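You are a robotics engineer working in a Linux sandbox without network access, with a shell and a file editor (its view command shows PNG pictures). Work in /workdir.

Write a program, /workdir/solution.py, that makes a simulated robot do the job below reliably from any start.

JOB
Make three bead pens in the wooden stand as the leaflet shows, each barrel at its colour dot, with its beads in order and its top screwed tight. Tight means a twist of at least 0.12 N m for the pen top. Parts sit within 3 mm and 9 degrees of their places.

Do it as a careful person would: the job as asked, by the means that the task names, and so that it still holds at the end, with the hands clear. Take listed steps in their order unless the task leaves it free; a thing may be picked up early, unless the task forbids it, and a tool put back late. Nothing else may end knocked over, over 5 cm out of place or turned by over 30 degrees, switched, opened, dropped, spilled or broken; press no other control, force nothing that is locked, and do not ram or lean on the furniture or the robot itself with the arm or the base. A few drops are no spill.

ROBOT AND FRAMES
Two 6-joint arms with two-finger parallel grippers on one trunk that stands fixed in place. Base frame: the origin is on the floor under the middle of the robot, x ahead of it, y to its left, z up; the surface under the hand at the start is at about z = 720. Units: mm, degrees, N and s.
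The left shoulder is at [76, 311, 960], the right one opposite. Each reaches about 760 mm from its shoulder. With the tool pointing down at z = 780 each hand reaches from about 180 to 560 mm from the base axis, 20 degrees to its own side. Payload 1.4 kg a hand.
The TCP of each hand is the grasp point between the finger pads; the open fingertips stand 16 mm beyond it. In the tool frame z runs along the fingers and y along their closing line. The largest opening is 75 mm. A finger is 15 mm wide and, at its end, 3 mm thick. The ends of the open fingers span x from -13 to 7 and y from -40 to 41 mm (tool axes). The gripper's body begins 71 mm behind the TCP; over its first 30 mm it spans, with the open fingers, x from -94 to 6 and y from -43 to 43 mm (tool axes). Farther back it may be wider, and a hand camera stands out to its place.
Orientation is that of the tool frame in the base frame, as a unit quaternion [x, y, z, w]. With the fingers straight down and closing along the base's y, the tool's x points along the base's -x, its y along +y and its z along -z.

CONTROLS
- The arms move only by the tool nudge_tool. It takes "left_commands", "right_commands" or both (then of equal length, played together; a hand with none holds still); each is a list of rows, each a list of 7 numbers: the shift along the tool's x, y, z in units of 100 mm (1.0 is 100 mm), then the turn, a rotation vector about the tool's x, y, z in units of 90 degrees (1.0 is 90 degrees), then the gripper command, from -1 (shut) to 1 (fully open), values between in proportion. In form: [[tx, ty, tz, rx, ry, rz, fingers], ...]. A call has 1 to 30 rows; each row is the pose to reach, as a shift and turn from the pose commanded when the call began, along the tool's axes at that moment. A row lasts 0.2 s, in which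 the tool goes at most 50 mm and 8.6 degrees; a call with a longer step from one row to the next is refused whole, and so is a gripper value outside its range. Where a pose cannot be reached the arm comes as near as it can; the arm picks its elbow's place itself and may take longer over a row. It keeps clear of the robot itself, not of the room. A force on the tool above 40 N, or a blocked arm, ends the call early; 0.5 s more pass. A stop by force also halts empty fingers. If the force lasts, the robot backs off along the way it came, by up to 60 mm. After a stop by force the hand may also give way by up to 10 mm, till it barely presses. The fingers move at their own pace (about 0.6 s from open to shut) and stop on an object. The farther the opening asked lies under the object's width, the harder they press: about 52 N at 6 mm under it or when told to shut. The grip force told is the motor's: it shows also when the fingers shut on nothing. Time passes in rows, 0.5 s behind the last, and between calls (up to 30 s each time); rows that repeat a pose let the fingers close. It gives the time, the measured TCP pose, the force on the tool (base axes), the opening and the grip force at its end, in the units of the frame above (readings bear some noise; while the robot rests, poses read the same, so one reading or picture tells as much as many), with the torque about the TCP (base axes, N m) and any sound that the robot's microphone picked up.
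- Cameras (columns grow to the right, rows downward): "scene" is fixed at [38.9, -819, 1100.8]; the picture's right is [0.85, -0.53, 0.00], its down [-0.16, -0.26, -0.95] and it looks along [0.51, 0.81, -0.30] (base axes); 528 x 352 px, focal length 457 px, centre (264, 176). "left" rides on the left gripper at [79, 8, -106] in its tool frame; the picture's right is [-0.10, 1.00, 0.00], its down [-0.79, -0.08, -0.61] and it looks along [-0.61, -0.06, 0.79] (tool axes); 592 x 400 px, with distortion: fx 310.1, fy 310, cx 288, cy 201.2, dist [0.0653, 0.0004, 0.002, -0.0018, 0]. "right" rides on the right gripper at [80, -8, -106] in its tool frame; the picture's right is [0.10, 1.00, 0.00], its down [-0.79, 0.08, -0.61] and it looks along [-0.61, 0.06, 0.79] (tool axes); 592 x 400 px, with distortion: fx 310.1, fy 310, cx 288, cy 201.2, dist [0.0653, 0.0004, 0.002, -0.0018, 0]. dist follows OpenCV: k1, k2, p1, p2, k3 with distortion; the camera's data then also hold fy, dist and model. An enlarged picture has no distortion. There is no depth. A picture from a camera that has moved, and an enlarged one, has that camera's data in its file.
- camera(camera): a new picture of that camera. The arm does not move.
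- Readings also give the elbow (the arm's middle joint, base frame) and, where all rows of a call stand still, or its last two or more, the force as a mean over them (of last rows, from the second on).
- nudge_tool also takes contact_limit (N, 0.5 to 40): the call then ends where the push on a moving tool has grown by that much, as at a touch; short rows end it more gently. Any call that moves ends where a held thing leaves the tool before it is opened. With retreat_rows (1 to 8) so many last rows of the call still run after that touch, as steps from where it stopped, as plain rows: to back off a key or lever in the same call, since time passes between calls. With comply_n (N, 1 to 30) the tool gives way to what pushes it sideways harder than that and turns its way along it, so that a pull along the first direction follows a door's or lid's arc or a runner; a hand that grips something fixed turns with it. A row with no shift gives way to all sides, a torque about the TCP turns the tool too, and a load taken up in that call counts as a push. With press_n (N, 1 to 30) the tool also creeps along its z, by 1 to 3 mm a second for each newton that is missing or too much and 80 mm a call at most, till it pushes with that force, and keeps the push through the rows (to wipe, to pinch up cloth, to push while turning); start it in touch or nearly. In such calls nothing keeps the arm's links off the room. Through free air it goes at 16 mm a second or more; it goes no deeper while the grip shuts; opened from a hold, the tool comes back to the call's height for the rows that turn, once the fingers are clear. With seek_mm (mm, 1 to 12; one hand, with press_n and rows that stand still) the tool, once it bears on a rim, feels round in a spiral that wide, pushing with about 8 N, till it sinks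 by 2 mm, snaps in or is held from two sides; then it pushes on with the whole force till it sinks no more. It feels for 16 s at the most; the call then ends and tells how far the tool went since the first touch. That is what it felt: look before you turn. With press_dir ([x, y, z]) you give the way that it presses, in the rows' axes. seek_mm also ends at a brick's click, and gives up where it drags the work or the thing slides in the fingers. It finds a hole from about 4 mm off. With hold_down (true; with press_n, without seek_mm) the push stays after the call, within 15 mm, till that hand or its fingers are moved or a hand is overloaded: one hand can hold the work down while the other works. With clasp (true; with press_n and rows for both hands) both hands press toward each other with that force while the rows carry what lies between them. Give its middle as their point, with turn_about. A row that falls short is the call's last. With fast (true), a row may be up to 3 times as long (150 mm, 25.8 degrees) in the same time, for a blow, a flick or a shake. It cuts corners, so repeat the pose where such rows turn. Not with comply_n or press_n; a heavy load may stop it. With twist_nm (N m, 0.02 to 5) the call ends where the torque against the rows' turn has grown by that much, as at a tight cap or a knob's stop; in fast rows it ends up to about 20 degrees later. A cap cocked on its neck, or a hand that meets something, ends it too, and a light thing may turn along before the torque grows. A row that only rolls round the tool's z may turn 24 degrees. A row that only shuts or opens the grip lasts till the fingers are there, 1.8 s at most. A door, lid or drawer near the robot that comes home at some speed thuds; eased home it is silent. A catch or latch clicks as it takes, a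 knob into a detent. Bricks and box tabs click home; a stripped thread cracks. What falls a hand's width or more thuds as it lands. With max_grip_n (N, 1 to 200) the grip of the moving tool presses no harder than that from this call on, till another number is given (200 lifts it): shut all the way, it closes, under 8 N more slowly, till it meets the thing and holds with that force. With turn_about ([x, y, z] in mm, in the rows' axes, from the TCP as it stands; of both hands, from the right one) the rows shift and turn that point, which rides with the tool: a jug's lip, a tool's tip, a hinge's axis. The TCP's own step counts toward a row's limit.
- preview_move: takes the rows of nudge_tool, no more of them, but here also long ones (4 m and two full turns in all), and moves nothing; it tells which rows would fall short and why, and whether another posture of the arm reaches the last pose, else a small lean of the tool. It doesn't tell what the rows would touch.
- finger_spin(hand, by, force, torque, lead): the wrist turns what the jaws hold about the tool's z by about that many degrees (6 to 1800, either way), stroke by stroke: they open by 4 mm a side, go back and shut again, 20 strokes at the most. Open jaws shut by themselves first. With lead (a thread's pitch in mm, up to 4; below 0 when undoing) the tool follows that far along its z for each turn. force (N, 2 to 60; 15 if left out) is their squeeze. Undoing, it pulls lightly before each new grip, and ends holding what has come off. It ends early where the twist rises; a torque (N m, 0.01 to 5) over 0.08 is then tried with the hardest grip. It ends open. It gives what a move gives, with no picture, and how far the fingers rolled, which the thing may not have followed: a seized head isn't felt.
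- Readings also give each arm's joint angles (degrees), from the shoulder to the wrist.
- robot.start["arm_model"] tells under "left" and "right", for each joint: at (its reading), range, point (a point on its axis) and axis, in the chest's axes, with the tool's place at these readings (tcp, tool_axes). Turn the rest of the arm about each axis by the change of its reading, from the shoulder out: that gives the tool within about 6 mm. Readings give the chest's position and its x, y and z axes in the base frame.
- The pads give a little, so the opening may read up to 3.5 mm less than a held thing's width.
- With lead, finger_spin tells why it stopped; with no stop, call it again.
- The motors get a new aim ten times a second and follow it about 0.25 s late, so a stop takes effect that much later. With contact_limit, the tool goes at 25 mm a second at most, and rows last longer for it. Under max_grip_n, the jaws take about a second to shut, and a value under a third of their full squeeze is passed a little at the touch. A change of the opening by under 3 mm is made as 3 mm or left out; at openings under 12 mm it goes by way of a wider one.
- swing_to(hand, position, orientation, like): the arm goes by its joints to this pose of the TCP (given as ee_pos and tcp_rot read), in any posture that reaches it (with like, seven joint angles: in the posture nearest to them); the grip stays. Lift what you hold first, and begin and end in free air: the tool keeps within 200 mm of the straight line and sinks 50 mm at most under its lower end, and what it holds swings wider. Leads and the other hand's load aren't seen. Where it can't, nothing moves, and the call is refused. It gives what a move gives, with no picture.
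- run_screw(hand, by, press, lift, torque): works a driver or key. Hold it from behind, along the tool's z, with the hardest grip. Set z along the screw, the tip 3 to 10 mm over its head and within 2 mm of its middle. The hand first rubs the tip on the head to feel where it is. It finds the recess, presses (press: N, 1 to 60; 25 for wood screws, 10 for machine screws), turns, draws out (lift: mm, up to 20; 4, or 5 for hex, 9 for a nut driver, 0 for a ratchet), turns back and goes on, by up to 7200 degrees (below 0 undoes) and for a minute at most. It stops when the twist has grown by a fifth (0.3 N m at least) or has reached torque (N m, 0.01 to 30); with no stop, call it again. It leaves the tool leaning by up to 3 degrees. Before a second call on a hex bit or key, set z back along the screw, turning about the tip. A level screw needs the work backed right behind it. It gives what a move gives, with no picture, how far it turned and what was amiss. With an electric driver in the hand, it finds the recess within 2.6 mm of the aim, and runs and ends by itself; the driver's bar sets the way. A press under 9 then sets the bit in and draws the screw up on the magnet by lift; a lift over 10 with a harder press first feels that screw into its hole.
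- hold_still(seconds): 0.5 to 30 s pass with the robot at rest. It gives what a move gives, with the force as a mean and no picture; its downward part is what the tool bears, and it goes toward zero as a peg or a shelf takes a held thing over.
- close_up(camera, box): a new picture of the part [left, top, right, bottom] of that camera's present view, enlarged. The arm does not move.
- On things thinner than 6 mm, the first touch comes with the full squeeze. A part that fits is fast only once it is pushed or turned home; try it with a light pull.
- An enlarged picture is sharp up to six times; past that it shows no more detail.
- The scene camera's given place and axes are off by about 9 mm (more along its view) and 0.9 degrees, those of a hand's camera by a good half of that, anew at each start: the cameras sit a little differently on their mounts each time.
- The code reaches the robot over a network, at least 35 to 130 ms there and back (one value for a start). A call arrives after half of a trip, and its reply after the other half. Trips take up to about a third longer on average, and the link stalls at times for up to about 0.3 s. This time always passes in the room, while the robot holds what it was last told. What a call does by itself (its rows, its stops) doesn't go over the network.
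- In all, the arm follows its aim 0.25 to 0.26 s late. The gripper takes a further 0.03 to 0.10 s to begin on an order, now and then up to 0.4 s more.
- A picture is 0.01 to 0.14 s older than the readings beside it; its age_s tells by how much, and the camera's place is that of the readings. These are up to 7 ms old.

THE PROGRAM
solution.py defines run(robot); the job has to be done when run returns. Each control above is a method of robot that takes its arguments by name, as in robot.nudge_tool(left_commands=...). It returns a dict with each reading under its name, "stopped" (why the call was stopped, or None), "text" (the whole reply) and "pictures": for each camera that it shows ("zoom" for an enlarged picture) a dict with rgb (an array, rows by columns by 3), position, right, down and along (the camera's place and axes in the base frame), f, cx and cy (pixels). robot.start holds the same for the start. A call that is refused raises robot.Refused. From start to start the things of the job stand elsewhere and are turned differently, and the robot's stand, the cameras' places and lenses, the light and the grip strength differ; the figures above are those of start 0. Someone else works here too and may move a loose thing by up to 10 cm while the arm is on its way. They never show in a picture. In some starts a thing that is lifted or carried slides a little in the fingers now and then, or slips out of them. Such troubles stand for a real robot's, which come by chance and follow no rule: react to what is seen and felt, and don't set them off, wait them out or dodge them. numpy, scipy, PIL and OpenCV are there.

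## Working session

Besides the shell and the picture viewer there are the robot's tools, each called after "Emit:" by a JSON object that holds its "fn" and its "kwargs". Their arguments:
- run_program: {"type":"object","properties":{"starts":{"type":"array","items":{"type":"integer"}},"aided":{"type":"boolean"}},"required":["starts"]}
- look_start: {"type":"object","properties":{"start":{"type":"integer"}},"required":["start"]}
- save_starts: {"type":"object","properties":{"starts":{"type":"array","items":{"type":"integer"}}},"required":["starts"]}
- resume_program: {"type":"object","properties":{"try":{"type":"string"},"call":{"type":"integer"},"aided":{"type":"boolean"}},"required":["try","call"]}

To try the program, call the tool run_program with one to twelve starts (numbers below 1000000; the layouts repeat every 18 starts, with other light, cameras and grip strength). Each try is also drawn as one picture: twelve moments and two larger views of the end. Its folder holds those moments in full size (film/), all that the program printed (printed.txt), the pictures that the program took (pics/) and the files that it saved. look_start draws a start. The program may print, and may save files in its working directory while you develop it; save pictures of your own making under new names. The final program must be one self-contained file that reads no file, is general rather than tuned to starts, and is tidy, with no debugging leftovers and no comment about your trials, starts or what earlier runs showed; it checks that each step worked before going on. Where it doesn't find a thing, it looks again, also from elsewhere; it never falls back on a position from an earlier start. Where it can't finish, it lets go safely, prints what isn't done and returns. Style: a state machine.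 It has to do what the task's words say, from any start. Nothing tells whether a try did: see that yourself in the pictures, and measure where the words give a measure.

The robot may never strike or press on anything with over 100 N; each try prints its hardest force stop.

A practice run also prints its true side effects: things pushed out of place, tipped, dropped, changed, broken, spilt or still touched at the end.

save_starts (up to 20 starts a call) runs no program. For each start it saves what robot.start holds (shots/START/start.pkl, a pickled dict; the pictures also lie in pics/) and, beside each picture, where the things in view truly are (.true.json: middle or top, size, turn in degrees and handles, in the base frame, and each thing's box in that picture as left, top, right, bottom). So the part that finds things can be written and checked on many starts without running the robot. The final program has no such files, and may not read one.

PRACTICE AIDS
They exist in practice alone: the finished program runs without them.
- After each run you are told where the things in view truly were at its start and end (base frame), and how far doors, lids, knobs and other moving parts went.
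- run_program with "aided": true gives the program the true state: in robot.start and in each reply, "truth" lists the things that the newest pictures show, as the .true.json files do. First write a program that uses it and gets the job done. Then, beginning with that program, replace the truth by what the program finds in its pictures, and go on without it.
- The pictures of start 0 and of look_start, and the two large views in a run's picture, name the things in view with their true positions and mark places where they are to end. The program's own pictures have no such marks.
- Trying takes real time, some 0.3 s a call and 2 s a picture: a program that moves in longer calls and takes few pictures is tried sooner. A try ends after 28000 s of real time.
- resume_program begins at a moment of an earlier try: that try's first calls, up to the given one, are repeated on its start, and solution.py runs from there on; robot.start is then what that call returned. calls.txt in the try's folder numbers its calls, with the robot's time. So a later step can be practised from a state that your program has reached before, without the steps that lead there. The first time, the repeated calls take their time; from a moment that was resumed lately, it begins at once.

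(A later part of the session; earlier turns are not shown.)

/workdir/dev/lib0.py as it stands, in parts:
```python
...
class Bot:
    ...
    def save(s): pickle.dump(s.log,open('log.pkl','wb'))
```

Emit:
{"fn": "run_program", "kwargs": {"starts": [138,139,140,141,142,143,144,145,146,147,148,149]}}

```text
start 138: the program ran to its end; ended at 2332 s after 1748 calls; force stops 0; side effects: none; picture: runs/045_start138/film.png
truly, at the start (base frame, mm): pen barrel middle [595.0, -320.0, 796.0], turned -90.0 degrees; round bead middle [452.0, 261.0, 733.0], turned 149.0 degrees; faceted bead middle [431.0, -299.0, 733.0], turned 21.0 degrees; flat bead middle [435.0, 377.0, 730.0], turned 160.0 degrees; round bead middle [562.0, 184.0, 733.0], turned -52.0 degrees; pen barrel middle [595.0, -220.0, 796.0], turned -90.0 degrees; round bead middle [396.0, -168.0, 733.0], turned 98.0 degrees; flat bead middle [410.0, 158.0, 730.0], turned -23.0 degrees; round bead middle [511.0, 356.0, 733.0], turned -142.0 degrees; faceted bead middle [490.0, 179.0, 733.0], turned -163.0 degrees; pen barrel middle [595.0, -270.0, 796.0], turned -90.0 degrees; faceted bead middle [418.0, 280.0, 733.0], turned 12.0 degrees; round bead middle [510.0, 274.0, 733.0], turned 30.0 degrees; round bead middle [356.0, -392.0, 733.0], turned -9.0 degrees; flat bead middle [465.0, 300.0, 730.0], turned -90.0 degrees; pen top middle [342.0, 124.0, 727.0], turned -63.0 degrees
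truly, at the end (base frame, mm): pen barrel middle [514.0, 69.0, 802.0], turned -73.0 degrees; flat bead middle [512.0, 69.0, 848.0], turned 99.0 degrees; pen barrel middle [514.0, 1.0, 802.0], turned -36.0 degrees; flat bead middle [513.0, 2.0, 834.0], turned -47.0 degrees; round bead middle [512.0, 2.0, 845.0], turned 154.0 degrees; faceted bead middle [512.0, 2.0, 859.0], turned 100.0 degrees; pen barrel middle [515.0, -69.0, 802.0], turned -67.0 degrees; faceted bead middle [514.0, -68.0, 823.0], turned -25.0 degrees; round bead middle [513.0, -68.0, 837.0], turned -26.0 degrees; round bead middle [513.0, -68.0, 851.0], turned 39.0 degrees; flat bead middle [513.0, -68.0, 862.0], turned 94.0 degrees; pen top middle [511.0, 2.0, 872.0], turned -161.0 degrees; pen top middle [512.0, -68.0, 872.0], turned 64.0 degrees; yellow t-shirt middle [540.0, 590.0, 752.0], its own corners (two of the hem, then the upper outer ends) [[544.0, 511.0, 721.0], [541.0, 583.0, 721.0], [644.0, 629.0, 721.0], [465.0, 529.0, 721.0]], the middle of its top edge [565.0, 684.0, 722.0], 21% lying open
Trouble at 884 s: the red part is not where it was
Done: the pink pen; its top took 0.17 N m after 1566 degrees.
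Done: the teal pen; its top took 0.20 N m after 1587 degrees.
Done: the purple pen; its top took 0.21 N m after 1622 degrees.

start 139: the program ran to its end; ended at 2684 s after 1611 calls; force stops 0; side effects: none; picture: runs/045_start139/film.png
truly, at the start (base frame, mm): pen barrel middle [445.0, -220.0, 796.0], turned -90.0 degrees; round bead middle [315.0, 345.0, 733.0], turned -90.0 degrees; faceted bead middle [293.0, -167.0, 733.0], turned -134.0 degrees; flat bead middle [262.0, 497.0, 730.0], turned -53.0 degrees; round bead middle [402.0, 292.0, 733.0], turned -3.0 degrees; pen barrel middle [445.0, -120.0, 796.0], turned -90.0 degrees; round bead middle [237.0, -54.0, 733.0], turned 17.0 degrees; flat bead middle [264.0, 280.0, 730.0], turned 17.0 degrees; round bead middle [406.0, 483.0, 733.0], turned -78.0 degrees; faceted bead middle [315.0, 290.0, 733.0], turned -90.0 degrees; pen barrel middle [445.0, -170.0, 796.0], turned -90.0 degrees; faceted bead middle [267.0, 326.0, 733.0], turned -66.0 degrees; round bead middle [375.0, 345.0, 733.0], turned -90.0 degrees; flat bead middle [344.0, 449.0, 730.0], turned -99.0 degrees; pen top middle [198.0, 186.0, 727.0], turned -88.0 degrees; pen top middle [292.0, 149.0, 733.0], turned -115.0 degrees
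truly, at the end (base frame, mm): pen barrel middle [367.0, 171.0, 802.0], turned -77.0 degrees; round bead middle [367.0, 101.0, 845.0], turned -150.0 degrees; faceted bead middle [367.0, 172.0, 837.0], turned -136.0 degrees; flat bead middle [367.0, 101.0, 834.0], turned -122.0 degrees; round bead middle [367.0, 172.0, 859.0], turned -47.0 degrees; pen barrel middle [367.0, 101.0, 802.0], turned -68.0 degrees; flat bead middle [367.0, 172.0, 848.0], turned -13.0 degrees; round bead middle [367.0, 172.0, 823.0], turned -152.0 degrees; faceted bead middle [367.0, 101.0, 859.0], turned -140.0 degrees; faceted bead middle [368.0, 34.0, 823.0], turned -109.0 degrees; round bead middle [368.0, 35.0, 837.0], turned 175.0 degrees; round bead middle [368.0, 36.0, 851.0], turned 101.0 degrees; flat bead middle [368.0, 36.0, 862.0], turned -177.0 degrees; pen top middle [369.0, 37.0, 872.0], turned 52.0 degrees; pen top middle [367.0, 101.0, 872.0], turned 173.0 degrees; pen top middle [367.0, 172.0, 872.0], turned 127.0 degrees
Trouble at 1110 s: the top part is not where it was
Trouble at 1317 s: the top part does not come over the rod of the teal pen
Trouble at 1406 s: the top part does not come over the rod of the teal pen
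Trouble at 1692 s: the fingers do not hold the pink barrel
Trouble at 1832 s: the fingers did not stay on the top of the pink pen
Done: the pink pen; its top took 0.18 N m after 1605 degrees.
Done: the teal pen; its top took 0.18 N m after 1655 degrees.
Done: the purple pen; its top took 0.18 N m after 1659 degrees.

start 140: the program ran to its end; ended at 2512 s after 1810 calls; force stops 0; side effects: none; picture: runs/045_start140/film.png
truly, at the start (base frame, mm): pen barrel middle [545.0, -370.0, 796.0], turned -90.0 degrees; round bead middle [405.0, 177.0, 733.0], turned 90.0 degrees; faceted bead middle [308.0, -233.0, 733.0], turned -11.0 degrees; flat bead middle [352.0, 269.0, 730.0], turned -120.0 degrees; round bead middle [523.0, 113.0, 733.0], turned -72.0 degrees; pen barrel middle [545.0, -270.0, 796.0], turned -90.0 degrees; round bead middle [343.0, -210.0, 733.0], turned 40.0 degrees; flat bead middle [342.0, 110.0, 730.0], turned 9.0 degrees; round bead middle [451.0, 298.0, 733.0], turned -157.0 degrees; faceted bead middle [419.0, 88.0, 733.0], turned -118.0 degrees; pen barrel middle [545.0, -320.0, 796.0], turned -90.0 degrees; faceted bead middle [355.0, 195.0, 733.0], turned -90.0 degrees; round bead middle [518.0, 165.0, 733.0], turned -161.0 degrees; round bead middle [291.0, -369.0, 727.0], turned 38.0 degrees; flat bead middle [383.0, 308.0, 730.0], turned -162.0 degrees; pen top middle [318.0, 46.0, 733.0], turned 77.0 degrees
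truly, at the end (base frame, mm): pen barrel middle [466.0, 22.0, 802.0], turned -79.0 degrees; round bead middle [462.0, -49.0, 845.0], turned 61.0 degrees; faceted bead middle [465.0, 24.0, 837.0], turned -18.0 degrees; flat bead middle [465.0, 25.0, 848.0], turned -138.0 degrees; round bead middle [464.0, 25.0, 859.0], turned -90.0 degrees; pen barrel middle [465.0, -50.0, 802.0], turned -32.0 degrees; round bead middle [463.0, -50.0, 823.0], turned 65.0 degrees; flat bead middle [463.0, -49.0, 834.0], turned -10.0 degrees; round bead middle [465.0, 23.0, 823.0], turned 156.0 degrees; faceted bead middle [461.0, -49.0, 859.0], turned 165.0 degrees; pen barrel middle [468.0, -120.0, 802.0], turned -58.0 degrees; faceted bead middle [468.0, -121.0, 823.0], turned -113.0 degrees; round bead middle [468.0, -121.0, 837.0], turned 158.0 degrees; round bead middle [468.0, -121.0, 851.0], turned 109.0 degrees; flat bead middle [468.0, -121.0, 862.0], turned 94.0 degrees; pen top middle [464.0, 26.0, 872.0], turned -83.0 degrees
Trouble at 1872 s: the right hand has no room to turn
Done: the pink pen; its top took 0.21 N m after 1614 degrees.
Done: the teal pen; its top took 0.18 N m after 1596 degrees.
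Done: the purple pen; its top took 0.14 N m after 1645 degrees.

start 141: the program ran to its end; ended at 3133 s after 2203 calls; force stops 0; side effects: none; picture: runs/045_start141/film.png
truly, at the start (base frame, mm): pen barrel middle [645.0, -270.0, 796.0], turned -90.0 degrees; round bead middle [492.0, 311.0, 733.0], turned -36.0 degrees; faceted bead middle [452.0, -251.0, 733.0], turned -105.0 degrees; flat bead middle [456.0, 385.0, 730.0], turned -131.0 degrees; round bead middle [619.0, 206.0, 733.0], turned 37.0 degrees; pen barrel middle [645.0, -170.0, 796.0], turned -90.0 degrees; round bead middle [416.0, -194.0, 733.0], turned -42.0 degrees; flat bead middle [455.0, 240.0, 730.0], turned -90.0 degrees; round bead middle [623.0, 339.0, 733.0], turned 72.0 degrees; faceted bead middle [491.0, 266.0, 733.0], turned -67.0 degrees; pen barrel middle [645.0, -220.0, 796.0], turned -90.0 degrees; faceted bead middle [455.0, 295.0, 733.0], turned -90.0 degrees; round bead middle [565.0, 324.0, 733.0], turned 37.0 degrees; round bead middle [464.0, -361.0, 733.0], turned 148.0 degrees; flat bead middle [521.0, 369.0, 730.0], turned -139.0 degrees; pen top middle [421.0, 86.0, 733.0], turned 73.0 degrees
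truly, at the end (base frame, mm): pen barrel middle [574.0, 101.0, 802.0], turned -79.0 degrees; flat bead middle [572.0, 31.0, 834.0], turned 138.0 degrees; pen barrel middle [574.0, 31.0, 802.0], turned -52.0 degrees; flat bead middle [572.0, 101.0, 848.0], turned -97.0 degrees; round bead middle [573.0, 101.0, 823.0], turned 37.0 degrees; faceted bead middle [571.0, 32.0, 859.0], turned 69.0 degrees; pen barrel middle [574.0, -42.0, 802.0], turned -59.0 degrees; faceted bead middle [574.0, -42.0, 823.0], turned -126.0 degrees; round bead middle [573.0, -43.0, 837.0], turned -5.0 degrees; round bead middle [573.0, -44.0, 851.0], turned -160.0 degrees; flat bead middle [573.0, -44.0, 862.0], turned -77.0 degrees; pen top middle [571.0, 32.0, 874.0], turned -151.0 degrees; pen top middle [573.0, -44.0, 872.0], turned -120.0 degrees; pen top middle [570.0, 102.0, 872.0], turned -17.0 degrees
Trouble at 282 s: the white part is not where it was
Trouble at 1682 s: the top of the pink pen does not get tight
Trouble at 1908 s: the left hand has no room to turn
Trouble at 2010 s: the left hand has no room to turn
Trouble at 2087 s: the top of the teal pen is not to be seen
Trouble at 2162 s: the top of the teal pen is not to be seen
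Trouble at 2262 s: the left hand has no room to turn
Trouble at 2375 s: the right hand has no room to turn
Trouble at 2458 s: the fingers do not hold the teal barrel
Trouble at 2503 s: the teal barrel is not to be seen
Trouble at 2752 s: the left hand has no room to turn
Done: the pink pen; its top took 0.19 N m after 2556 degrees.
Done: the teal pen; its top took 0.49 N m after 140 degrees.
Done: the purple pen; its top took 0.17 N m after 1581 degrees.

start 142: the program ran to its end; ended at 2424 s after 1601 calls; force stops 0; side effects: none; picture: runs/045_start142/film.png
truly, at the start (base frame, mm): pen barrel middle [595.0, -420.0, 796.0], turned -90.0 degrees; round bead middle [465.0, 145.0, 733.0], turned -90.0 degrees; faceted bead middle [370.0, -363.0, 733.0], turned -42.0 degrees; flat bead middle [407.0, 255.0, 730.0], turned -121.0 degrees; round bead middle [485.0, 41.0, 733.0], turned -119.0 degrees; pen barrel middle [595.0, -320.0, 796.0], turned -90.0 degrees; round bead middle [445.0, -324.0, 733.0], turned -160.0 degrees; flat bead middle [392.0, 34.0, 730.0], turned -157.0 degrees; round bead middle [577.0, 176.0, 733.0], turned 75.0 degrees; faceted bead middle [465.0, 90.0, 733.0], turned -90.0 degrees; pen barrel middle [595.0, -370.0, 796.0], turned -90.0 degrees; faceted bead middle [424.0, 157.0, 733.0], turned -62.0 degrees; round bead middle [509.0, 110.0, 733.0], turned 155.0 degrees; round bead middle [444.0, -497.0, 733.0], turned -155.0 degrees; flat bead middle [465.0, 200.0, 730.0], turned -90.0 degrees; pen top middle [345.0, -73.0, 726.0], turned 106.0 degrees
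truly, at the end (base frame, mm): pen barrel middle [514.0, -29.0, 802.0], turned -79.0 degrees; round bead middle [512.0, -28.0, 823.0], turned -99.0 degrees; faceted bead middle [512.0, -28.0, 837.0], turned 7.0 degrees; flat bead middle [512.0, -28.0, 848.0], turned -141.0 degrees; round bead middle [511.0, -27.0, 859.0], turned -133.0 degrees; pen barrel middle [514.0, -101.0, 802.0], turned -41.0 degrees; round bead middle [514.0, -101.0, 823.0], turned -118.0 degrees; flat bead middle [514.0, -101.0, 834.0], turned -150.0 degrees; round bead middle [513.0, -101.0, 845.0], turned 36.0 degrees; faceted bead middle [512.0, -102.0, 859.0], turned -133.0 degrees; pen barrel middle [515.0, -170.0, 802.0], turned -69.0 degrees; faceted bead middle [514.0, -170.0, 823.0], turned -70.0 degrees; round bead middle [513.0, -170.0, 837.0], turned 136.0 degrees; round bead middle [513.0, -170.0, 851.0], turned -110.0 degrees; flat bead middle [512.0, -170.0, 862.0], turned -130.0 degrees; pen top middle [512.0, -170.0, 872.0], turned -81.0 degrees
Trouble at 566 s: the gold part did not come between the fingers
Trouble at 1367 s: the right arm did not get through
Trouble at 1434 s: the right arm did not get through
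Trouble at 1502 s: the right arm did not get through
Done: the pink pen; its top took 0.22 N m after 1653 degrees.
Done: the teal pen; its top took 0.27 N m after 1544 degrees.
Done: the purple pen; its top took 0.28 N m after 1623 degrees.

start 143: the program ran to its end; ended at 2435 s after 1556 calls; force stops 0; side effects: none; picture: runs/045_start143/film.png
truly, at the start (base frame, mm): pen barrel middle [545.0, -270.0, 796.0], turned -90.0 degrees; round bead middle [432.0, 318.0, 733.0], turned -4.0 degrees; faceted bead middle [397.0, -234.0, 733.0], turned -26.0 degrees; flat bead middle [350.0, 399.0, 730.0], turned 3.0 degrees; round bead middle [515.0, 217.0, 733.0], turned 36.0 degrees; pen barrel middle [545.0, -170.0, 796.0], turned -90.0 degrees; round bead middle [311.0, -174.0, 733.0], turned -72.0 degrees; flat bead middle [389.0, 197.0, 730.0], turned -59.0 degrees; round bead middle [467.0, 383.0, 733.0], turned 92.0 degrees; faceted bead middle [434.0, 225.0, 733.0], turned -81.0 degrees; pen barrel middle [545.0, -220.0, 796.0], turned -90.0 degrees; faceted bead middle [355.0, 295.0, 733.0], turned -90.0 degrees; round bead middle [518.0, 280.0, 733.0], turned 5.0 degrees; round bead middle [309.0, -266.0, 733.0], turned 143.0 degrees; flat bead middle [415.0, 350.0, 730.0], turned -90.0 degrees; pen top middle [294.0, 81.0, 727.0], turned 100.0 degrees
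truly, at the end (base frame, mm): round bead middle [466.0, 122.0, 823.0], turned -42.0 degrees; flat bead middle [469.0, 53.0, 834.0], turned -61.0 degrees; round bead middle [467.0, 121.0, 859.0], turned 10.0 degrees; pen barrel middle [467.0, 54.0, 802.0], turned -79.0 degrees; flat bead middle [467.0, 121.0, 848.0], turned -78.0 degrees; round bead middle [469.0, 53.0, 845.0], turned 37.0 degrees; faceted bead middle [470.0, 52.0, 859.0], turned -136.0 degrees; pen barrel middle [465.0, -16.0, 802.0], turned -60.0 degrees; faceted bead middle [466.0, -16.0, 823.0], turned -136.0 degrees; round bead middle [465.0, -16.0, 837.0], turned -42.0 degrees; round bead middle [466.0, -16.0, 851.0], turned 150.0 degrees; flat bead middle [466.0, -16.0, 862.0], turned 162.0 degrees; pen top middle [471.0, 52.0, 872.0], turned 18.0 degrees; pen top middle [466.0, -17.0, 872.0], turned -125.0 degrees; pen top middle [467.0, 120.0, 872.0], turned -57.0 degrees; yellow t-shirt middle [490.0, 640.0, 752.0], its own corners (two of the hem, then the upper outer ends) [[494.0, 561.0, 721.0], [491.0, 633.0, 721.0], [593.0, 679.0, 721.0], [414.0, 579.0, 721.0]], the middle of its top edge [515.0, 734.0, 722.0], 21% lying open
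Trouble at 1131 s: the rod of the teal pen is not to be seen
Trouble at 1171 s: the top part is not where it was
Trouble at 1671 s: the left hand has no room to turn
Trouble at 2128 s: the left hand has no room to turn
Done: the pink pen; its top took 0.28 N m after 1642 degrees.
Done: the teal pen; its top took 0.22 N m after 1547 degrees.
Done: the purple pen; its top took 0.19 N m after 1828 degrees.

start 144: the program ran to its end; ended at 2450 s after 1641 calls; force stops 0; side effects: none; picture: runs/045_start144/film.png
truly, at the start (base frame, mm): pen barrel middle [595.0, -370.0, 796.0], turned -90.0 degrees; round bead middle [465.0, 195.0, 733.0], turned -90.0 degrees; faceted bead middle [428.0, -328.0, 733.0], turned 148.0 degrees; flat bead middle [405.0, 250.0, 730.0], turned -90.0 degrees; round bead middle [540.0, 159.0, 733.0], turned -65.0 degrees; pen barrel middle [595.0, -270.0, 796.0], turned -90.0 degrees; round bead middle [375.0, -276.0, 733.0], turned -122.0 degrees; flat bead middle [427.0, 107.0, 730.0], turned 34.0 degrees; round bead middle [575.0, 245.0, 733.0], turned -3.0 degrees; faceted bead middle [488.0, 84.0, 733.0], turned -115.0 degrees; pen barrel middle [595.0, -320.0, 796.0], turned -90.0 degrees; faceted bead middle [434.0, 198.0, 733.0], turned -176.0 degrees; round bead middle [525.0, 195.0, 733.0], turned -90.0 degrees; round bead middle [442.0, -445.0, 733.0], turned -83.0 degrees; flat bead middle [473.0, 233.0, 730.0], turned 78.0 degrees; pen top middle [435.0, 0.0, 733.0], turned 177.0 degrees
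truly, at the end (base frame, mm): pen barrel middle [514.0, 20.0, 802.0], turned -79.0 degrees; round bead middle [513.0, -52.0, 845.0], turned -121.0 degrees; flat bead middle [512.0, 21.0, 848.0], turned -126.0 degrees; round bead middle [511.0, 21.0, 859.0], turned -105.0 degrees; pen barrel middle [515.0, -52.0, 802.0], turned -43.0 degrees; round bead middle [514.0, 20.0, 823.0], turned -44.0 degrees; faceted bead middle [512.0, -52.0, 859.0], turned 98.0 degrees; pen barrel middle [518.0, -122.0, 802.0], turned -67.0 degrees; faceted bead middle [518.0, -123.0, 823.0], turned 179.0 degrees; round bead middle [518.0, -123.0, 837.0], turned -124.0 degrees; round bead middle [519.0, -124.0, 851.0], turned -36.0 degrees; flat bead middle [518.0, -124.0, 862.0], turned 55.0 degrees; pen top middle [512.0, -53.0, 872.0], turned 108.0 degrees; pen top middle [519.0, -124.0, 872.0], turned -53.0 degrees; yellow t-shirt middle [540.0, 540.0, 752.0], its own corners (two of the hem, then the upper outer ends) [[544.0, 461.0, 721.0], [541.0, 533.0, 721.0], [643.0, 579.0, 721.0], [464.0, 479.0, 721.0]], the middle of its top edge [565.0, 634.0, 722.0], 21% lying open
Trouble at 497 s: the pink part is not where it was
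Trouble at 2266 s: the right hand has no room to turn
Done: the pink pen; its top took 0.23 N m after 1608 degrees.
Done: the teal pen; its top took 0.21 N m after 1535 degrees.
Done: the purple pen; its top took 0.19 N m after 1753 degrees.

start 145: the program ran to its end; ended at 2225 s after 1426 calls; force stops 0; side effects: none; picture: runs/045_start145/film.png
truly, at the start (base frame, mm): pen barrel middle [495.0, -370.0, 796.0], turned -90.0 degrees; round bead middle [365.0, 195.0, 733.0], turned -90.0 degrees; faceted bead middle [312.0, -264.0, 733.0], turned 11.0 degrees; flat bead middle [294.0, 342.0, 730.0], turned 135.0 degrees; round bead middle [443.0, 118.0, 733.0], turned -49.0 degrees; pen barrel middle [495.0, -270.0, 796.0], turned -90.0 degrees; round bead middle [320.0, -189.0, 733.0], turned 26.0 degrees; flat bead middle [330.0, 131.0, 730.0], turned 151.0 degrees; round bead middle [400.0, 314.0, 733.0], turned 110.0 degrees; faceted bead middle [365.0, 140.0, 733.0], turned -90.0 degrees; pen barrel middle [495.0, -320.0, 796.0], turned -90.0 degrees; faceted bead middle [310.0, 234.0, 733.0], turned -10.0 degrees; round bead middle [466.0, 232.0, 733.0], turned -177.0 degrees; round bead middle [265.0, -397.0, 733.0], turned -123.0 degrees; flat bead middle [365.0, 250.0, 730.0], turned -90.0 degrees; pen top middle [324.0, -15.0, 733.0], turned 77.0 degrees
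truly, at the end (base frame, mm): round bead middle [411.0, -49.0, 845.0], turned -127.0 degrees; flat bead middle [412.0, 21.0, 848.0], turned 69.0 degrees; round bead middle [412.0, 21.0, 859.0], turned -74.0 degrees; pen barrel middle [414.0, -50.0, 802.0], turned -34.0 degrees; round bead middle [412.0, -50.0, 823.0], turned 28.0 degrees; flat bead middle [412.0, -50.0, 834.0], turned 157.0 degrees; round bead middle [413.0, 20.0, 823.0], turned 56.0 degrees; faceted bead middle [411.0, -49.0, 859.0], turned -155.0 degrees; faceted bead middle [413.0, -119.0, 823.0], turned -56.0 degrees; round bead middle [413.0, -118.0, 837.0], turned 137.0 degrees; round bead middle [413.0, -118.0, 851.0], turned -27.0 degrees; flat bead middle [413.0, -118.0, 862.0], turned -114.0 degrees; pen top middle [411.0, 22.0, 872.0], turned -93.0 degrees; pen top middle [412.0, -118.0, 872.0], turned 16.0 degrees; pen top middle [410.0, -49.0, 872.0], turned -99.0 degrees; yellow t-shirt middle [440.0, 540.0, 752.0], its own corners (two of the hem, then the upper outer ends) [[444.0, 461.0, 721.0], [441.0, 533.0, 721.0], [544.0, 579.0, 721.0], [365.0, 479.0, 721.0]], the middle of its top edge [465.0, 634.0, 722.0], 21% lying open
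Trouble at 1146 s: the top part does not go on the teal pen
Trouble at 1187 s: the top part does not go on the teal pen
Done: the pink pen; its top took 0.23 N m after 1615 degrees.
Done: the teal pen; its top took 0.16 N m after 1640 degrees.
Done: the purple pen; its top took 0.29 N m after 1608 degrees.

start 146: the program ran to its end; ended at 2737 s after 1678 calls; force stops 0; side effects: none; picture: runs/045_start146/film.png
truly, at the start (base frame, mm): pen barrel middle [495.0, -370.0, 796.0], turned -90.0 degrees; round bead middle [365.0, 195.0, 733.0], turned -90.0 degrees; faceted bead middle [239.0, -282.0, 728.0], turned -1.0 degrees; flat bead middle [307.0, 313.0, 730.0], turned 136.0 degrees; round bead middle [479.0, 130.0, 733.0], turned 74.0 degrees; pen barrel middle [495.0, -270.0, 796.0], turned -90.0 degrees; round bead middle [289.0, -215.0, 733.0], turned -54.0 degrees; flat bead middle [314.0, 98.0, 730.0], turned -4.0 degrees; round bead middle [465.0, 306.0, 733.0], turned 20.0 degrees; faceted bead middle [365.0, 140.0, 733.0], turned -90.0 degrees; pen barrel middle [495.0, -320.0, 796.0], turned -90.0 degrees; faceted bead middle [305.0, 195.0, 733.0], turned -90.0 degrees; round bead middle [403.0, 173.0, 733.0], turned -68.0 degrees; round bead middle [280.0, -389.0, 733.0], turned -126.0 degrees; flat bead middle [342.0, 272.0, 730.0], turned -172.0 degrees; pen top middle [248.0, 78.0, 726.0], turned -85.0 degrees
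truly, at the end (base frame, mm): pen barrel middle [414.0, 20.0, 802.0], turned -73.0 degrees; round bead middle [412.0, -53.0, 845.0], turned -131.0 degrees; faceted bead middle [413.0, 21.0, 837.0], turned 39.0 degrees; flat bead middle [412.0, 21.0, 848.0], turned 76.0 degrees; round bead middle [412.0, 21.0, 859.0], turned -21.0 degrees; pen barrel middle [414.0, -52.0, 802.0], turned -30.0 degrees; round bead middle [413.0, -52.0, 823.0], turned -41.0 degrees; flat bead middle [412.0, -53.0, 834.0], turned -21.0 degrees; round bead middle [413.0, 20.0, 823.0], turned -36.0 degrees; faceted bead middle [411.0, -53.0, 859.0], turned -109.0 degrees; pen barrel middle [414.0, -121.0, 802.0], turned -58.0 degrees; faceted bead middle [413.0, -122.0, 823.0], turned -113.0 degrees; round bead middle [413.0, -121.0, 837.0], turned -85.0 degrees; round bead middle [412.0, -121.0, 851.0], turned -60.0 degrees; flat bead middle [412.0, -121.0, 862.0], turned 156.0 degrees; pen top middle [411.0, -121.0, 872.0], turned 163.0 degrees
Trouble at 285 s: the teal barrel is not to be seen over its socket
Done: the pink pen; its top took 0.22 N m after 1620 degrees.
Done: the teal pen; its top took 0.28 N m after 1566 degrees.
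Done: the purple pen; its top took 0.30 N m after 1698 degrees.

start 147: the program ran to its end; ended at 3156 s after 1921 calls; force stops 0; side effects: none; picture: runs/045_start147/film.png
truly, at the start (base frame, mm): pen barrel middle [445.0, -370.0, 796.0], turned -90.0 degrees; round bead middle [317.0, 183.0, 733.0], turned -102.0 degrees; faceted bead middle [239.0, -265.0, 733.0], turned 99.0 degrees; round bead middle [427.0, 129.0, 733.0], turned 169.0 degrees; pen barrel middle [445.0, -270.0, 796.0], turned -90.0 degrees; round bead middle [171.0, -226.0, 727.0], turned 78.0 degrees; flat bead middle [255.0, 140.0, 730.0], turned -90.0 degrees; round bead middle [416.0, 282.0, 733.0], turned 57.0 degrees; faceted bead middle [345.0, 99.0, 733.0], turned -44.0 degrees; pen barrel middle [445.0, -320.0, 796.0], turned -90.0 degrees; faceted bead middle [255.0, 195.0, 733.0], turned -90.0 degrees; round bead middle [410.0, 217.0, 733.0], turned -24.0 degrees; round bead middle [196.0, -408.0, 727.0], turned 106.0 degrees; flat bead middle [315.0, 250.0, 730.0], turned -90.0 degrees; pen top middle [275.0, 39.0, 733.0], turned 169.0 degrees; pen top middle [293.0, -171.0, 733.0], turned 78.0 degrees
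truly, at the end (base frame, mm): round bead middle [367.0, 17.0, 823.0], turned -123.0 degrees; round bead middle [368.0, 15.0, 859.0], turned 140.0 degrees; round bead middle [362.0, -48.0, 845.0], turned 16.0 degrees; faceted bead middle [361.0, -48.0, 859.0], turned -36.0 degrees; faceted bead middle [364.0, -120.0, 823.0], turned -109.0 degrees; round bead middle [363.0, -120.0, 837.0], turned -89.0 degrees; round bead middle [362.0, -120.0, 851.0], turned 132.0 degrees; flat bead middle [362.0, -119.0, 862.0], turned -122.0 degrees; pen top middle [369.0, 15.0, 872.0], turned -2.0 degrees; pen top middle [360.0, -49.0, 872.0], turned 27.0 degrees; pen top middle [361.0, -120.0, 872.0], turned -163.0 degrees; yellow t-shirt middle [390.0, 540.0, 752.0], its own corners (two of the hem, then the upper outer ends) [[394.0, 461.0, 721.0], [391.0, 533.0, 721.0], [494.0, 579.0, 721.0], [315.0, 479.0, 721.0]], the middle of its top edge [415.0, 634.0, 722.0], 21% lying open; project board middle [346.0, -50.0, 738.0], turned -90.0 degrees; pen stand middle [366.0, -49.0, 746.0], turned -90.0 degrees
Trouble at 507 s: the right arm did not get through
Trouble at 949 s: the rod of the purple pen is not to be seen
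Trouble at 965 s: the rod of the purple pen is not to be seen
Trouble at 1080 s: the yellow part does not go on the purple pen
Trouble at 1950 s: the top part did not come between the fingers
Trouble at 2548 s: the right hand has no room to turn
Done: the pink pen; its top took 0.18 N m after 1617 degrees.
Done: the teal pen; its top took 0.25 N m after 1593 degrees.
Done: the purple pen; its top took 0.19 N m after 1619 degrees.

start 148: the program ran to its end; ended at 2731 s after 1703 calls; force stops 0; side effects: none; picture: runs/045_start148/film.png
truly, at the start (base frame, mm): pen barrel middle [495.0, -270.0, 796.0], turned -90.0 degrees; round bead middle [365.0, 295.0, 733.0], turned -90.0 degrees; faceted bead middle [301.0, -159.0, 733.0], turned 72.0 degrees; flat bead middle [306.0, 377.0, 730.0], turned 151.0 degrees; round bead middle [422.0, 253.0, 733.0], turned 38.0 degrees; pen barrel middle [495.0, -170.0, 796.0], turned -90.0 degrees; round bead middle [308.0, -89.0, 733.0], turned 139.0 degrees; flat bead middle [305.0, 240.0, 730.0], turned -90.0 degrees; round bead middle [400.0, 428.0, 733.0], turned 85.0 degrees; faceted bead middle [360.0, 256.0, 733.0], turned 6.0 degrees; pen barrel middle [495.0, -220.0, 796.0], turned -90.0 degrees; faceted bead middle [325.0, 302.0, 733.0], turned 54.0 degrees; round bead middle [438.0, 313.0, 733.0], turned -139.0 degrees; round bead middle [242.0, -294.0, 727.0], turned 25.0 degrees; flat bead middle [354.0, 401.0, 730.0], turned -49.0 degrees; pen top middle [266.0, 175.0, 733.0], turned 145.0 degrees
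truly, at the end (base frame, mm): round bead middle [417.0, 54.0, 845.0], turned -116.0 degrees; flat bead middle [417.0, 54.0, 834.0], turned 87.0 degrees; round bead middle [412.0, 123.0, 859.0], turned 30.0 degrees; flat bead middle [413.0, 122.0, 848.0], turned -107.0 degrees; round bead middle [413.0, 122.0, 823.0], turned 29.0 degrees; faceted bead middle [417.0, 55.0, 859.0], turned -77.0 degrees; faceted bead middle [416.0, -19.0, 823.0], turned -26.0 degrees; round bead middle [416.0, -19.0, 837.0], turned 151.0 degrees; round bead middle [416.0, -19.0, 851.0], turned 16.0 degrees; flat bead middle [415.0, -19.0, 862.0], turned -126.0 degrees; pen top middle [418.0, 55.0, 872.0], turned 25.0 degrees; pen top middle [416.0, -19.0, 872.0], turned -9.0 degrees; pen top middle [411.0, 123.0, 872.0], turned -62.0 degrees; yellow t-shirt middle [440.0, 640.0, 752.0], its own corners (two of the hem, then the upper outer ends) [[444.0, 561.0, 721.0], [441.0, 633.0, 721.0], [543.0, 679.0, 721.0], [364.0, 579.0, 721.0]], the middle of its top edge [465.0, 734.0, 722.0], 21% lying open
Trouble at 1301 s: the top part does not come over the rod of the teal pen
Trouble at 1362 s: the top part does not come over the rod of the teal pen
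Trouble at 1522 s: the top part does not come over the rod of the teal pen
Trouble at 1617 s: the top part does not come over the rod of the teal pen
Done: the pink pen; its top took 0.18 N m after 1607 degrees.
Done: the teal pen; its top took 0.17 N m after 1775 degrees.
Done: the purple pen; its top took 0.16 N m after 1641 degrees.

start 149: the program ran to its end; ended at 2223 s after 1494 calls; force stops 0; side effects: none; picture: runs/045_start149/film.png
truly, at the start (base frame, mm): pen barrel middle [495.0, -320.0, 796.0], turned -90.0 degrees; round bead middle [395.0, 225.0, 733.0], turned -137.0 degrees; faceted bead middle [300.0, -260.0, 733.0], turned -90.0 degrees; flat bead middle [309.0, 336.0, 730.0], turned -150.0 degrees; round bead middle [476.0, 155.0, 733.0], turned 60.0 degrees; pen barrel middle [495.0, -220.0, 796.0], turned -90.0 degrees; round bead middle [340.0, -229.0, 733.0], turned -105.0 degrees; flat bead middle [321.0, 197.0, 730.0], turned 115.0 degrees; round bead middle [455.0, 331.0, 733.0], turned 25.0 degrees; faceted bead middle [379.0, 163.0, 733.0], turned 18.0 degrees; pen barrel middle [495.0, -270.0, 796.0], turned -90.0 degrees; faceted bead middle [331.0, 266.0, 733.0], turned -50.0 degrees; round bead middle [455.0, 237.0, 733.0], turned -38.0 degrees; round bead middle [284.0, -296.0, 733.0], turned 145.0 degrees; flat bead middle [355.0, 319.0, 730.0], turned -136.0 degrees; pen top middle [247.0, 125.0, 727.0], turned -19.0 degrees
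truly, at the end (base frame, mm): pen barrel middle [414.0, 70.0, 802.0], turned -71.0 degrees; round bead middle [412.0, 2.0, 845.0], turned -171.0 degrees; flat bead middle [412.0, 69.0, 848.0], turned 159.0 degrees; round bead middle [412.0, 68.0, 859.0], turned 27.0 degrees; pen barrel middle [414.0, 1.0, 802.0], turned -36.0 degrees; round bead middle [413.0, 1.0, 823.0], turned -69.0 degrees; flat bead middle [413.0, 1.0, 834.0], turned 88.0 degrees; round bead middle [413.0, 69.0, 823.0], turned -16.0 degrees; faceted bead middle [412.0, 2.0, 859.0], turned 11.0 degrees; pen barrel middle [417.0, -69.0, 802.0], turned -58.0 degrees; faceted bead middle [417.0, -69.0, 823.0], turned -25.0 degrees; round bead middle [417.0, -69.0, 837.0], turned -95.0 degrees; round bead middle [416.0, -69.0, 851.0], turned 150.0 degrees; flat bead middle [416.0, -69.0, 862.0], turned -6.0 degrees; pen top middle [417.0, -69.0, 872.0], turned 92.0 degrees; pen top middle [411.0, 2.0, 872.0], turned -56.0 degrees
Trouble at 290 s: the white part is not where it was
Done: the pink pen; its top took 0.21 N m after 1597 degrees.
Done: the teal pen; its top took 0.31 N m after 1604 degrees.
Done: the purple pen; its top took 0.24 N m after 1620 degrees.
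```

```bash
cd /workdir; ls runs/045_start141 runs/045_start141/film; ls runs/045_start141/pics | wc -l; head -c 900 runs/045_start141/calls.txt; python3 -c "
from PIL import Image
print(Image.open('runs/045_start141/film.png').size)"
```

```text
runs/045_start141:
calls.txt
film
film.png
pics
printed.txt
solution.py

runs/045_start141/film:
00_0s.png
01_85s.png
02_139s.png
03_282s.png
04_560s.png
05_770s.png
06_1055s.png
07_1305s.png
08_1784s.png
09_2432s.png
10_2696s.png
11_3133s.png
670
1 0.8 s swing_to
2 4.3 s nudge_tool
3 5.3 s hold_still
4 5.4 s close_up
5 5.4 s close_up
6 6.3 s swing_to
7 8.4 s nudge_tool
8 9.5 s hold_still
9 9.5 s close_up
10 9.6 s close_up
11 12.4 s nudge_tool
12 15.4 s nudge_tool
13 16.4 s hold_still
14 16.5 s close_up
15 16.5 s close_up
16 16.6 s close_up
17 16.6 s close_up
18 18.9 s nudge_tool
19 19.9 s hold_still
20 20.0 s close_up
21 20.0 s close_up
22 20.1 s close_up
23 23.1 s nudge_tool
24 24.1 s hold_still
25 24.2 s close_up
26 24.2 s close_up
27 24.3 s close_up
28 26.3 s nudge_tool
29 27.4 s hold_still
30 27.4 s close_up
31 27.4 s close_up
32 27.5 s close_up
33 30.5 s nudge_tool
34 31.6 s hold_still
35 31.6 s close_up
36 31.7 s close_up
37 31.7 s close_up
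38 35.5 s nudge_tool
39 38.3 s nudge_tool
40 39.4 s hold_still
41 39.4 s close_up
42 39.4 s close_up
43 39.5 s close_up
44 39.5 s close_up
45 41.8 s nudge_tool
46 42.8 s hold_still
47 42(1280, 1000)
```

View /workdir/runs/045_start141/film.png

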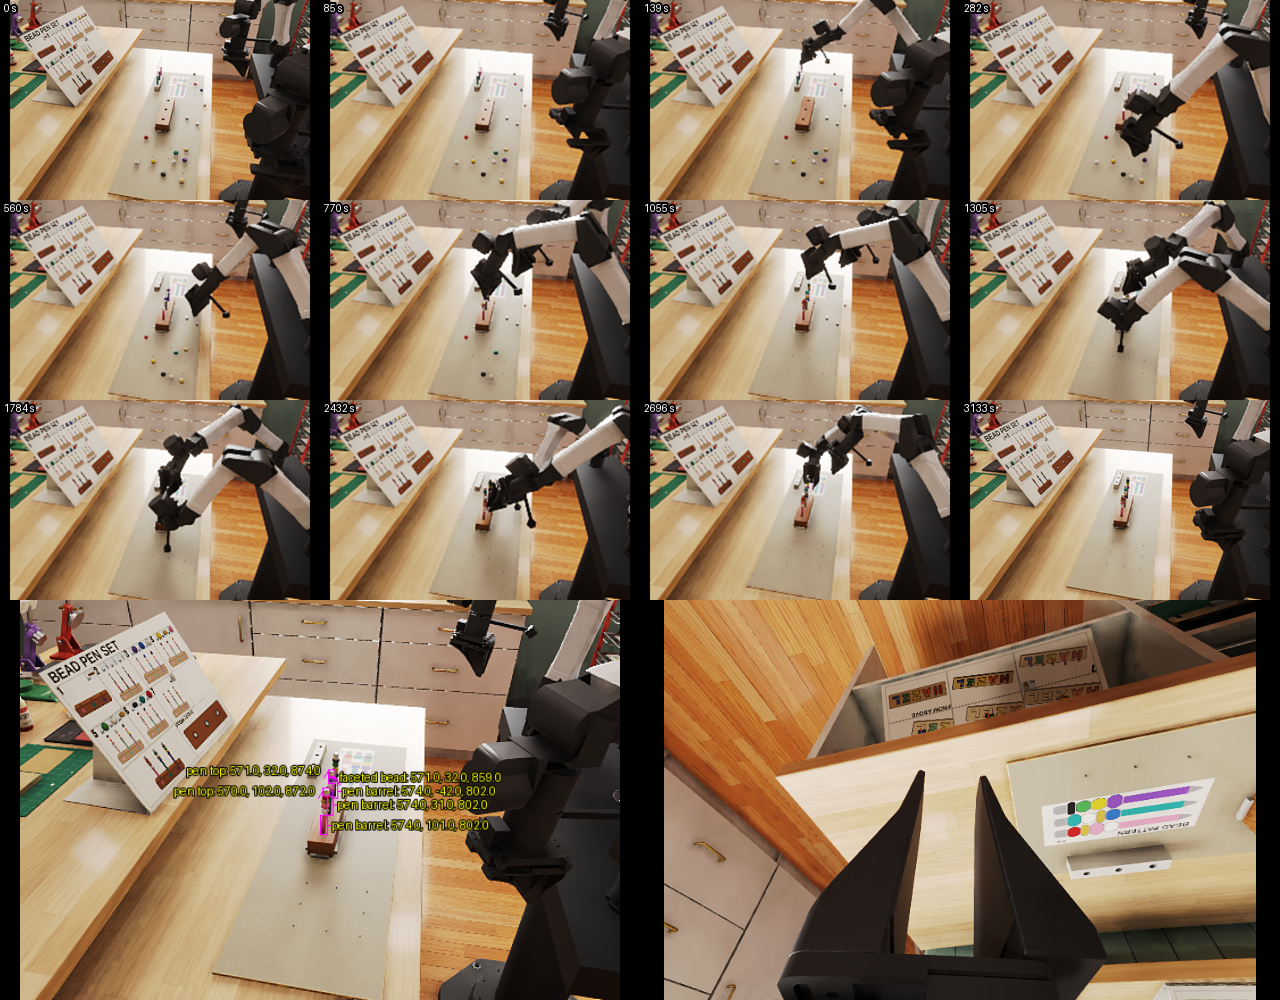

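```bash
cd /workdir; cat > dev/fin.py <<'EOF'
import sys,glob,os,numpy as np,cv2
from PIL import Image
def pics(run):
    calls=[l.split() for l in open(run+'/calls.txt')]
    F=sorted(glob.glob(run+'/pics/*_zoom.png'),key=lambda f:int(os.path.basename(f).split('_')[0]))
    cu=[c for c in calls if c[3]=='close_up']; assert len(cu)==len(F),(len(cu),len(F))
    return calls,[(int(c[0]),float(c[1]),f) for c,f in zip(cu,F)]
if __name__=='__main__':
    rows=[]
    for run in sorted(glob.glob('/workdir/runs/%s_*'%sys.argv[1])):
        calls,P=pics(run)
        after=[b for a,b in zip(P,P[1:]) if b[0]-a[0]>45][-3:]
        ims=[]
        for n,t,f in after:
            im=Image.open(f).convert('RGB').rotate(180); w,h=im.size; im=np.array(im.crop((w//2-110,0,w//2+110,h)).resize((143,260)))
            cv2.putText(im,'%s %d'%(run[-3:],n),(2,12),0,0.42,(255,0,0),1); ims.append(im)
        while len(ims)<3: ims.append(np.zeros((260,143,3),np.uint8))
        rows.append(np.hstack(ims+[np.zeros((260,8,3),np.uint8)]))
    while len(rows)%4: rows.append(rows[0]*0)
    Image.fromarray(np.vstack([np.hstack(rows[k:k+4]) for k in range(0,len(rows),4)])).save('/tmp/m.png')
EOF
python3 dev/fin.py 045
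```

```text
(no output)
```

View /tmp/m.png

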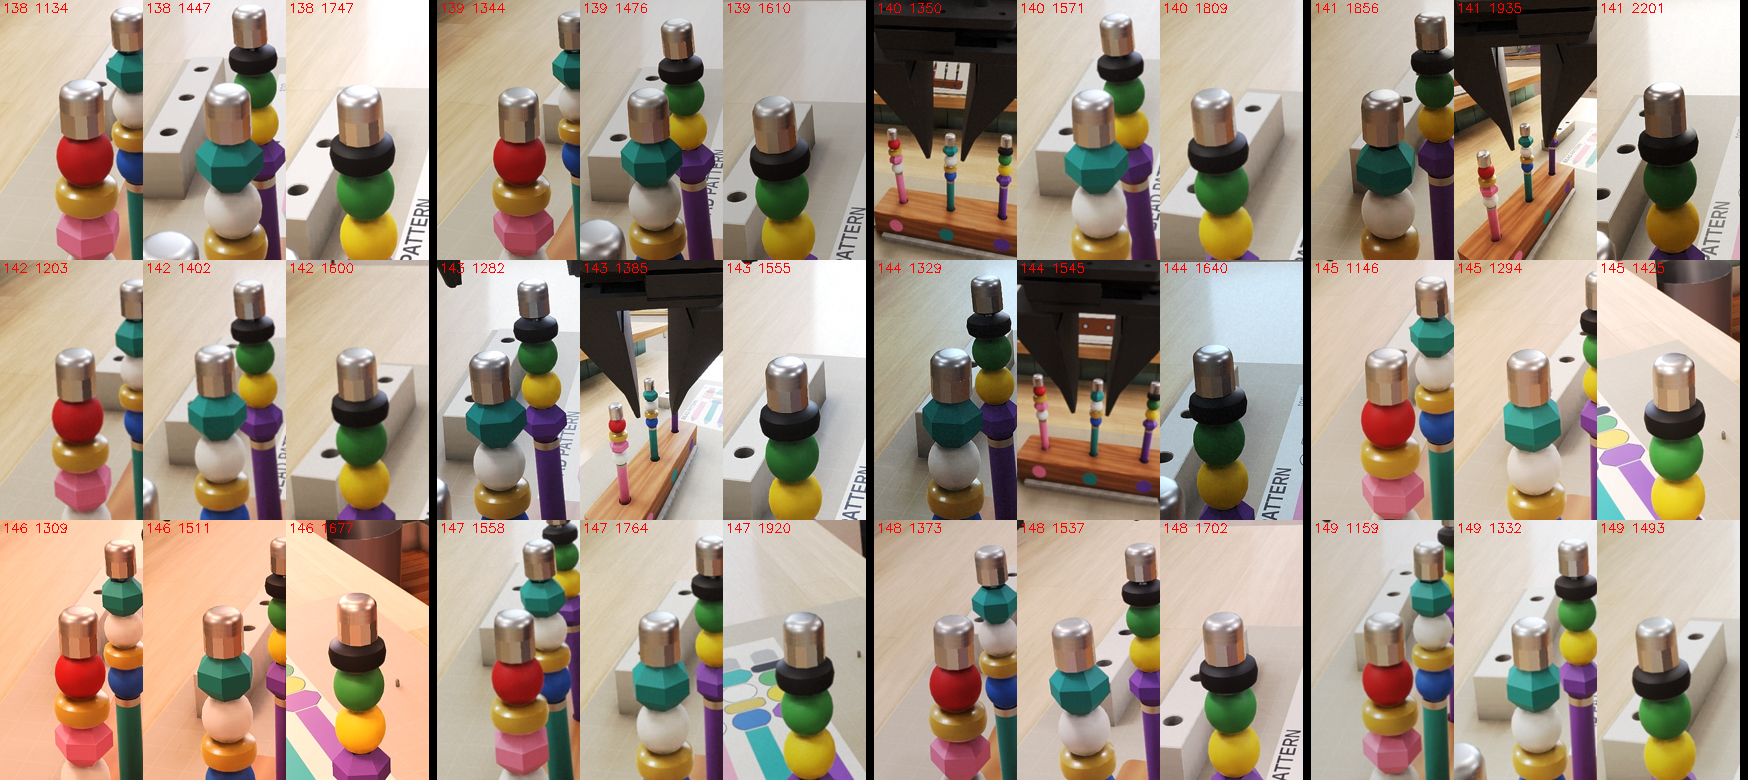

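```bash
cd /workdir/dev; cat > v3.py <<'EOF'
from fin import *
run='/workdir/runs/'+sys.argv[1]; t0,t1=float(sys.argv[2]),float(sys.argv[3]); step=int(sys.argv[4]) if len(sys.argv)>4 else 1
calls,P=pics(run); ims=[]
import json
for n,t,f in [p for p in P if t0<=p[1]<=t1][::step]:
    im=np.array(Image.open(f).convert('RGB').rotate(180).resize((296,200))); cv2.putText(im,'%d %.0fs'%(n,t),(2,12),0,0.45,(255,0,0),1); ims.append(im)
print(len(ims)); ims=ims[:42]
while len(ims)%6: ims.append(ims[0]*0)
Image.fromarray(np.vstack([np.hstack(ims[k:k+6]) for k in range(0,len(ims),6)])).save('/tmp/m.png')
EOF
python3 - <<'EOF'
import sys; sys.path.insert(0,'/workdir/dev')
from fin import *
calls,P=pics('/workdir/runs/045_start141')
print([(n,int(t)) for n,t,f in P if 1270<t<2620])
EOF
python3 v3.py 045_start141 1800 2170
```

```text
[(902, 1278), (906, 1288), (919, 1305), (923, 1308), (927, 1311), (1214, 1705), (1217, 1709), (1220, 1713), (1224, 1727), (1228, 1737), (1238, 1750), (1242, 1753), (1246, 1756), (1301, 1827), (1306, 1844), (1309, 1850), (1318, 1861), (1322, 1866), (1326, 1869), (1382, 1930), (1385, 1934), (1388, 1939), (1393, 1957), (1396, 1963), (1409, 1979), (1413, 1983), (1417, 1986), (1450, 2031), (1453, 2035), (1456, 2040), (1460, 2056), (1463, 2063), (1475, 2080), (1479, 2083), (1483, 2086), (1494, 2108), (1497, 2112), (1500, 2117), (1504, 2133), (1507, 2140), (1518, 2155), (1522, 2159), (1526, 2161), (1537, 2183), (1540, 2187), (1543, 2192), (1548, 2210), (1551, 2216), (1560, 2228), (1564, 2232), (1568, 2235), (1605, 2284), (1608, 2288), (1611, 2293), (1615, 2308), (1618, 2316), (1631, 2334), (1635, 2338), (1639, 2341), (1682, 2397), (1685, 2401), (1688, 2406), (1693, 2423), (1696, 2429), (1719, 2476), (1722, 2480), (1725, 2485), (1730, 2503), (1736, 2517), (1739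, 2521), (1742, 2526), (1746, 2542), (1749, 2550), (1759, 2563), (1763, 2566), (1767, 2570)]
30
```

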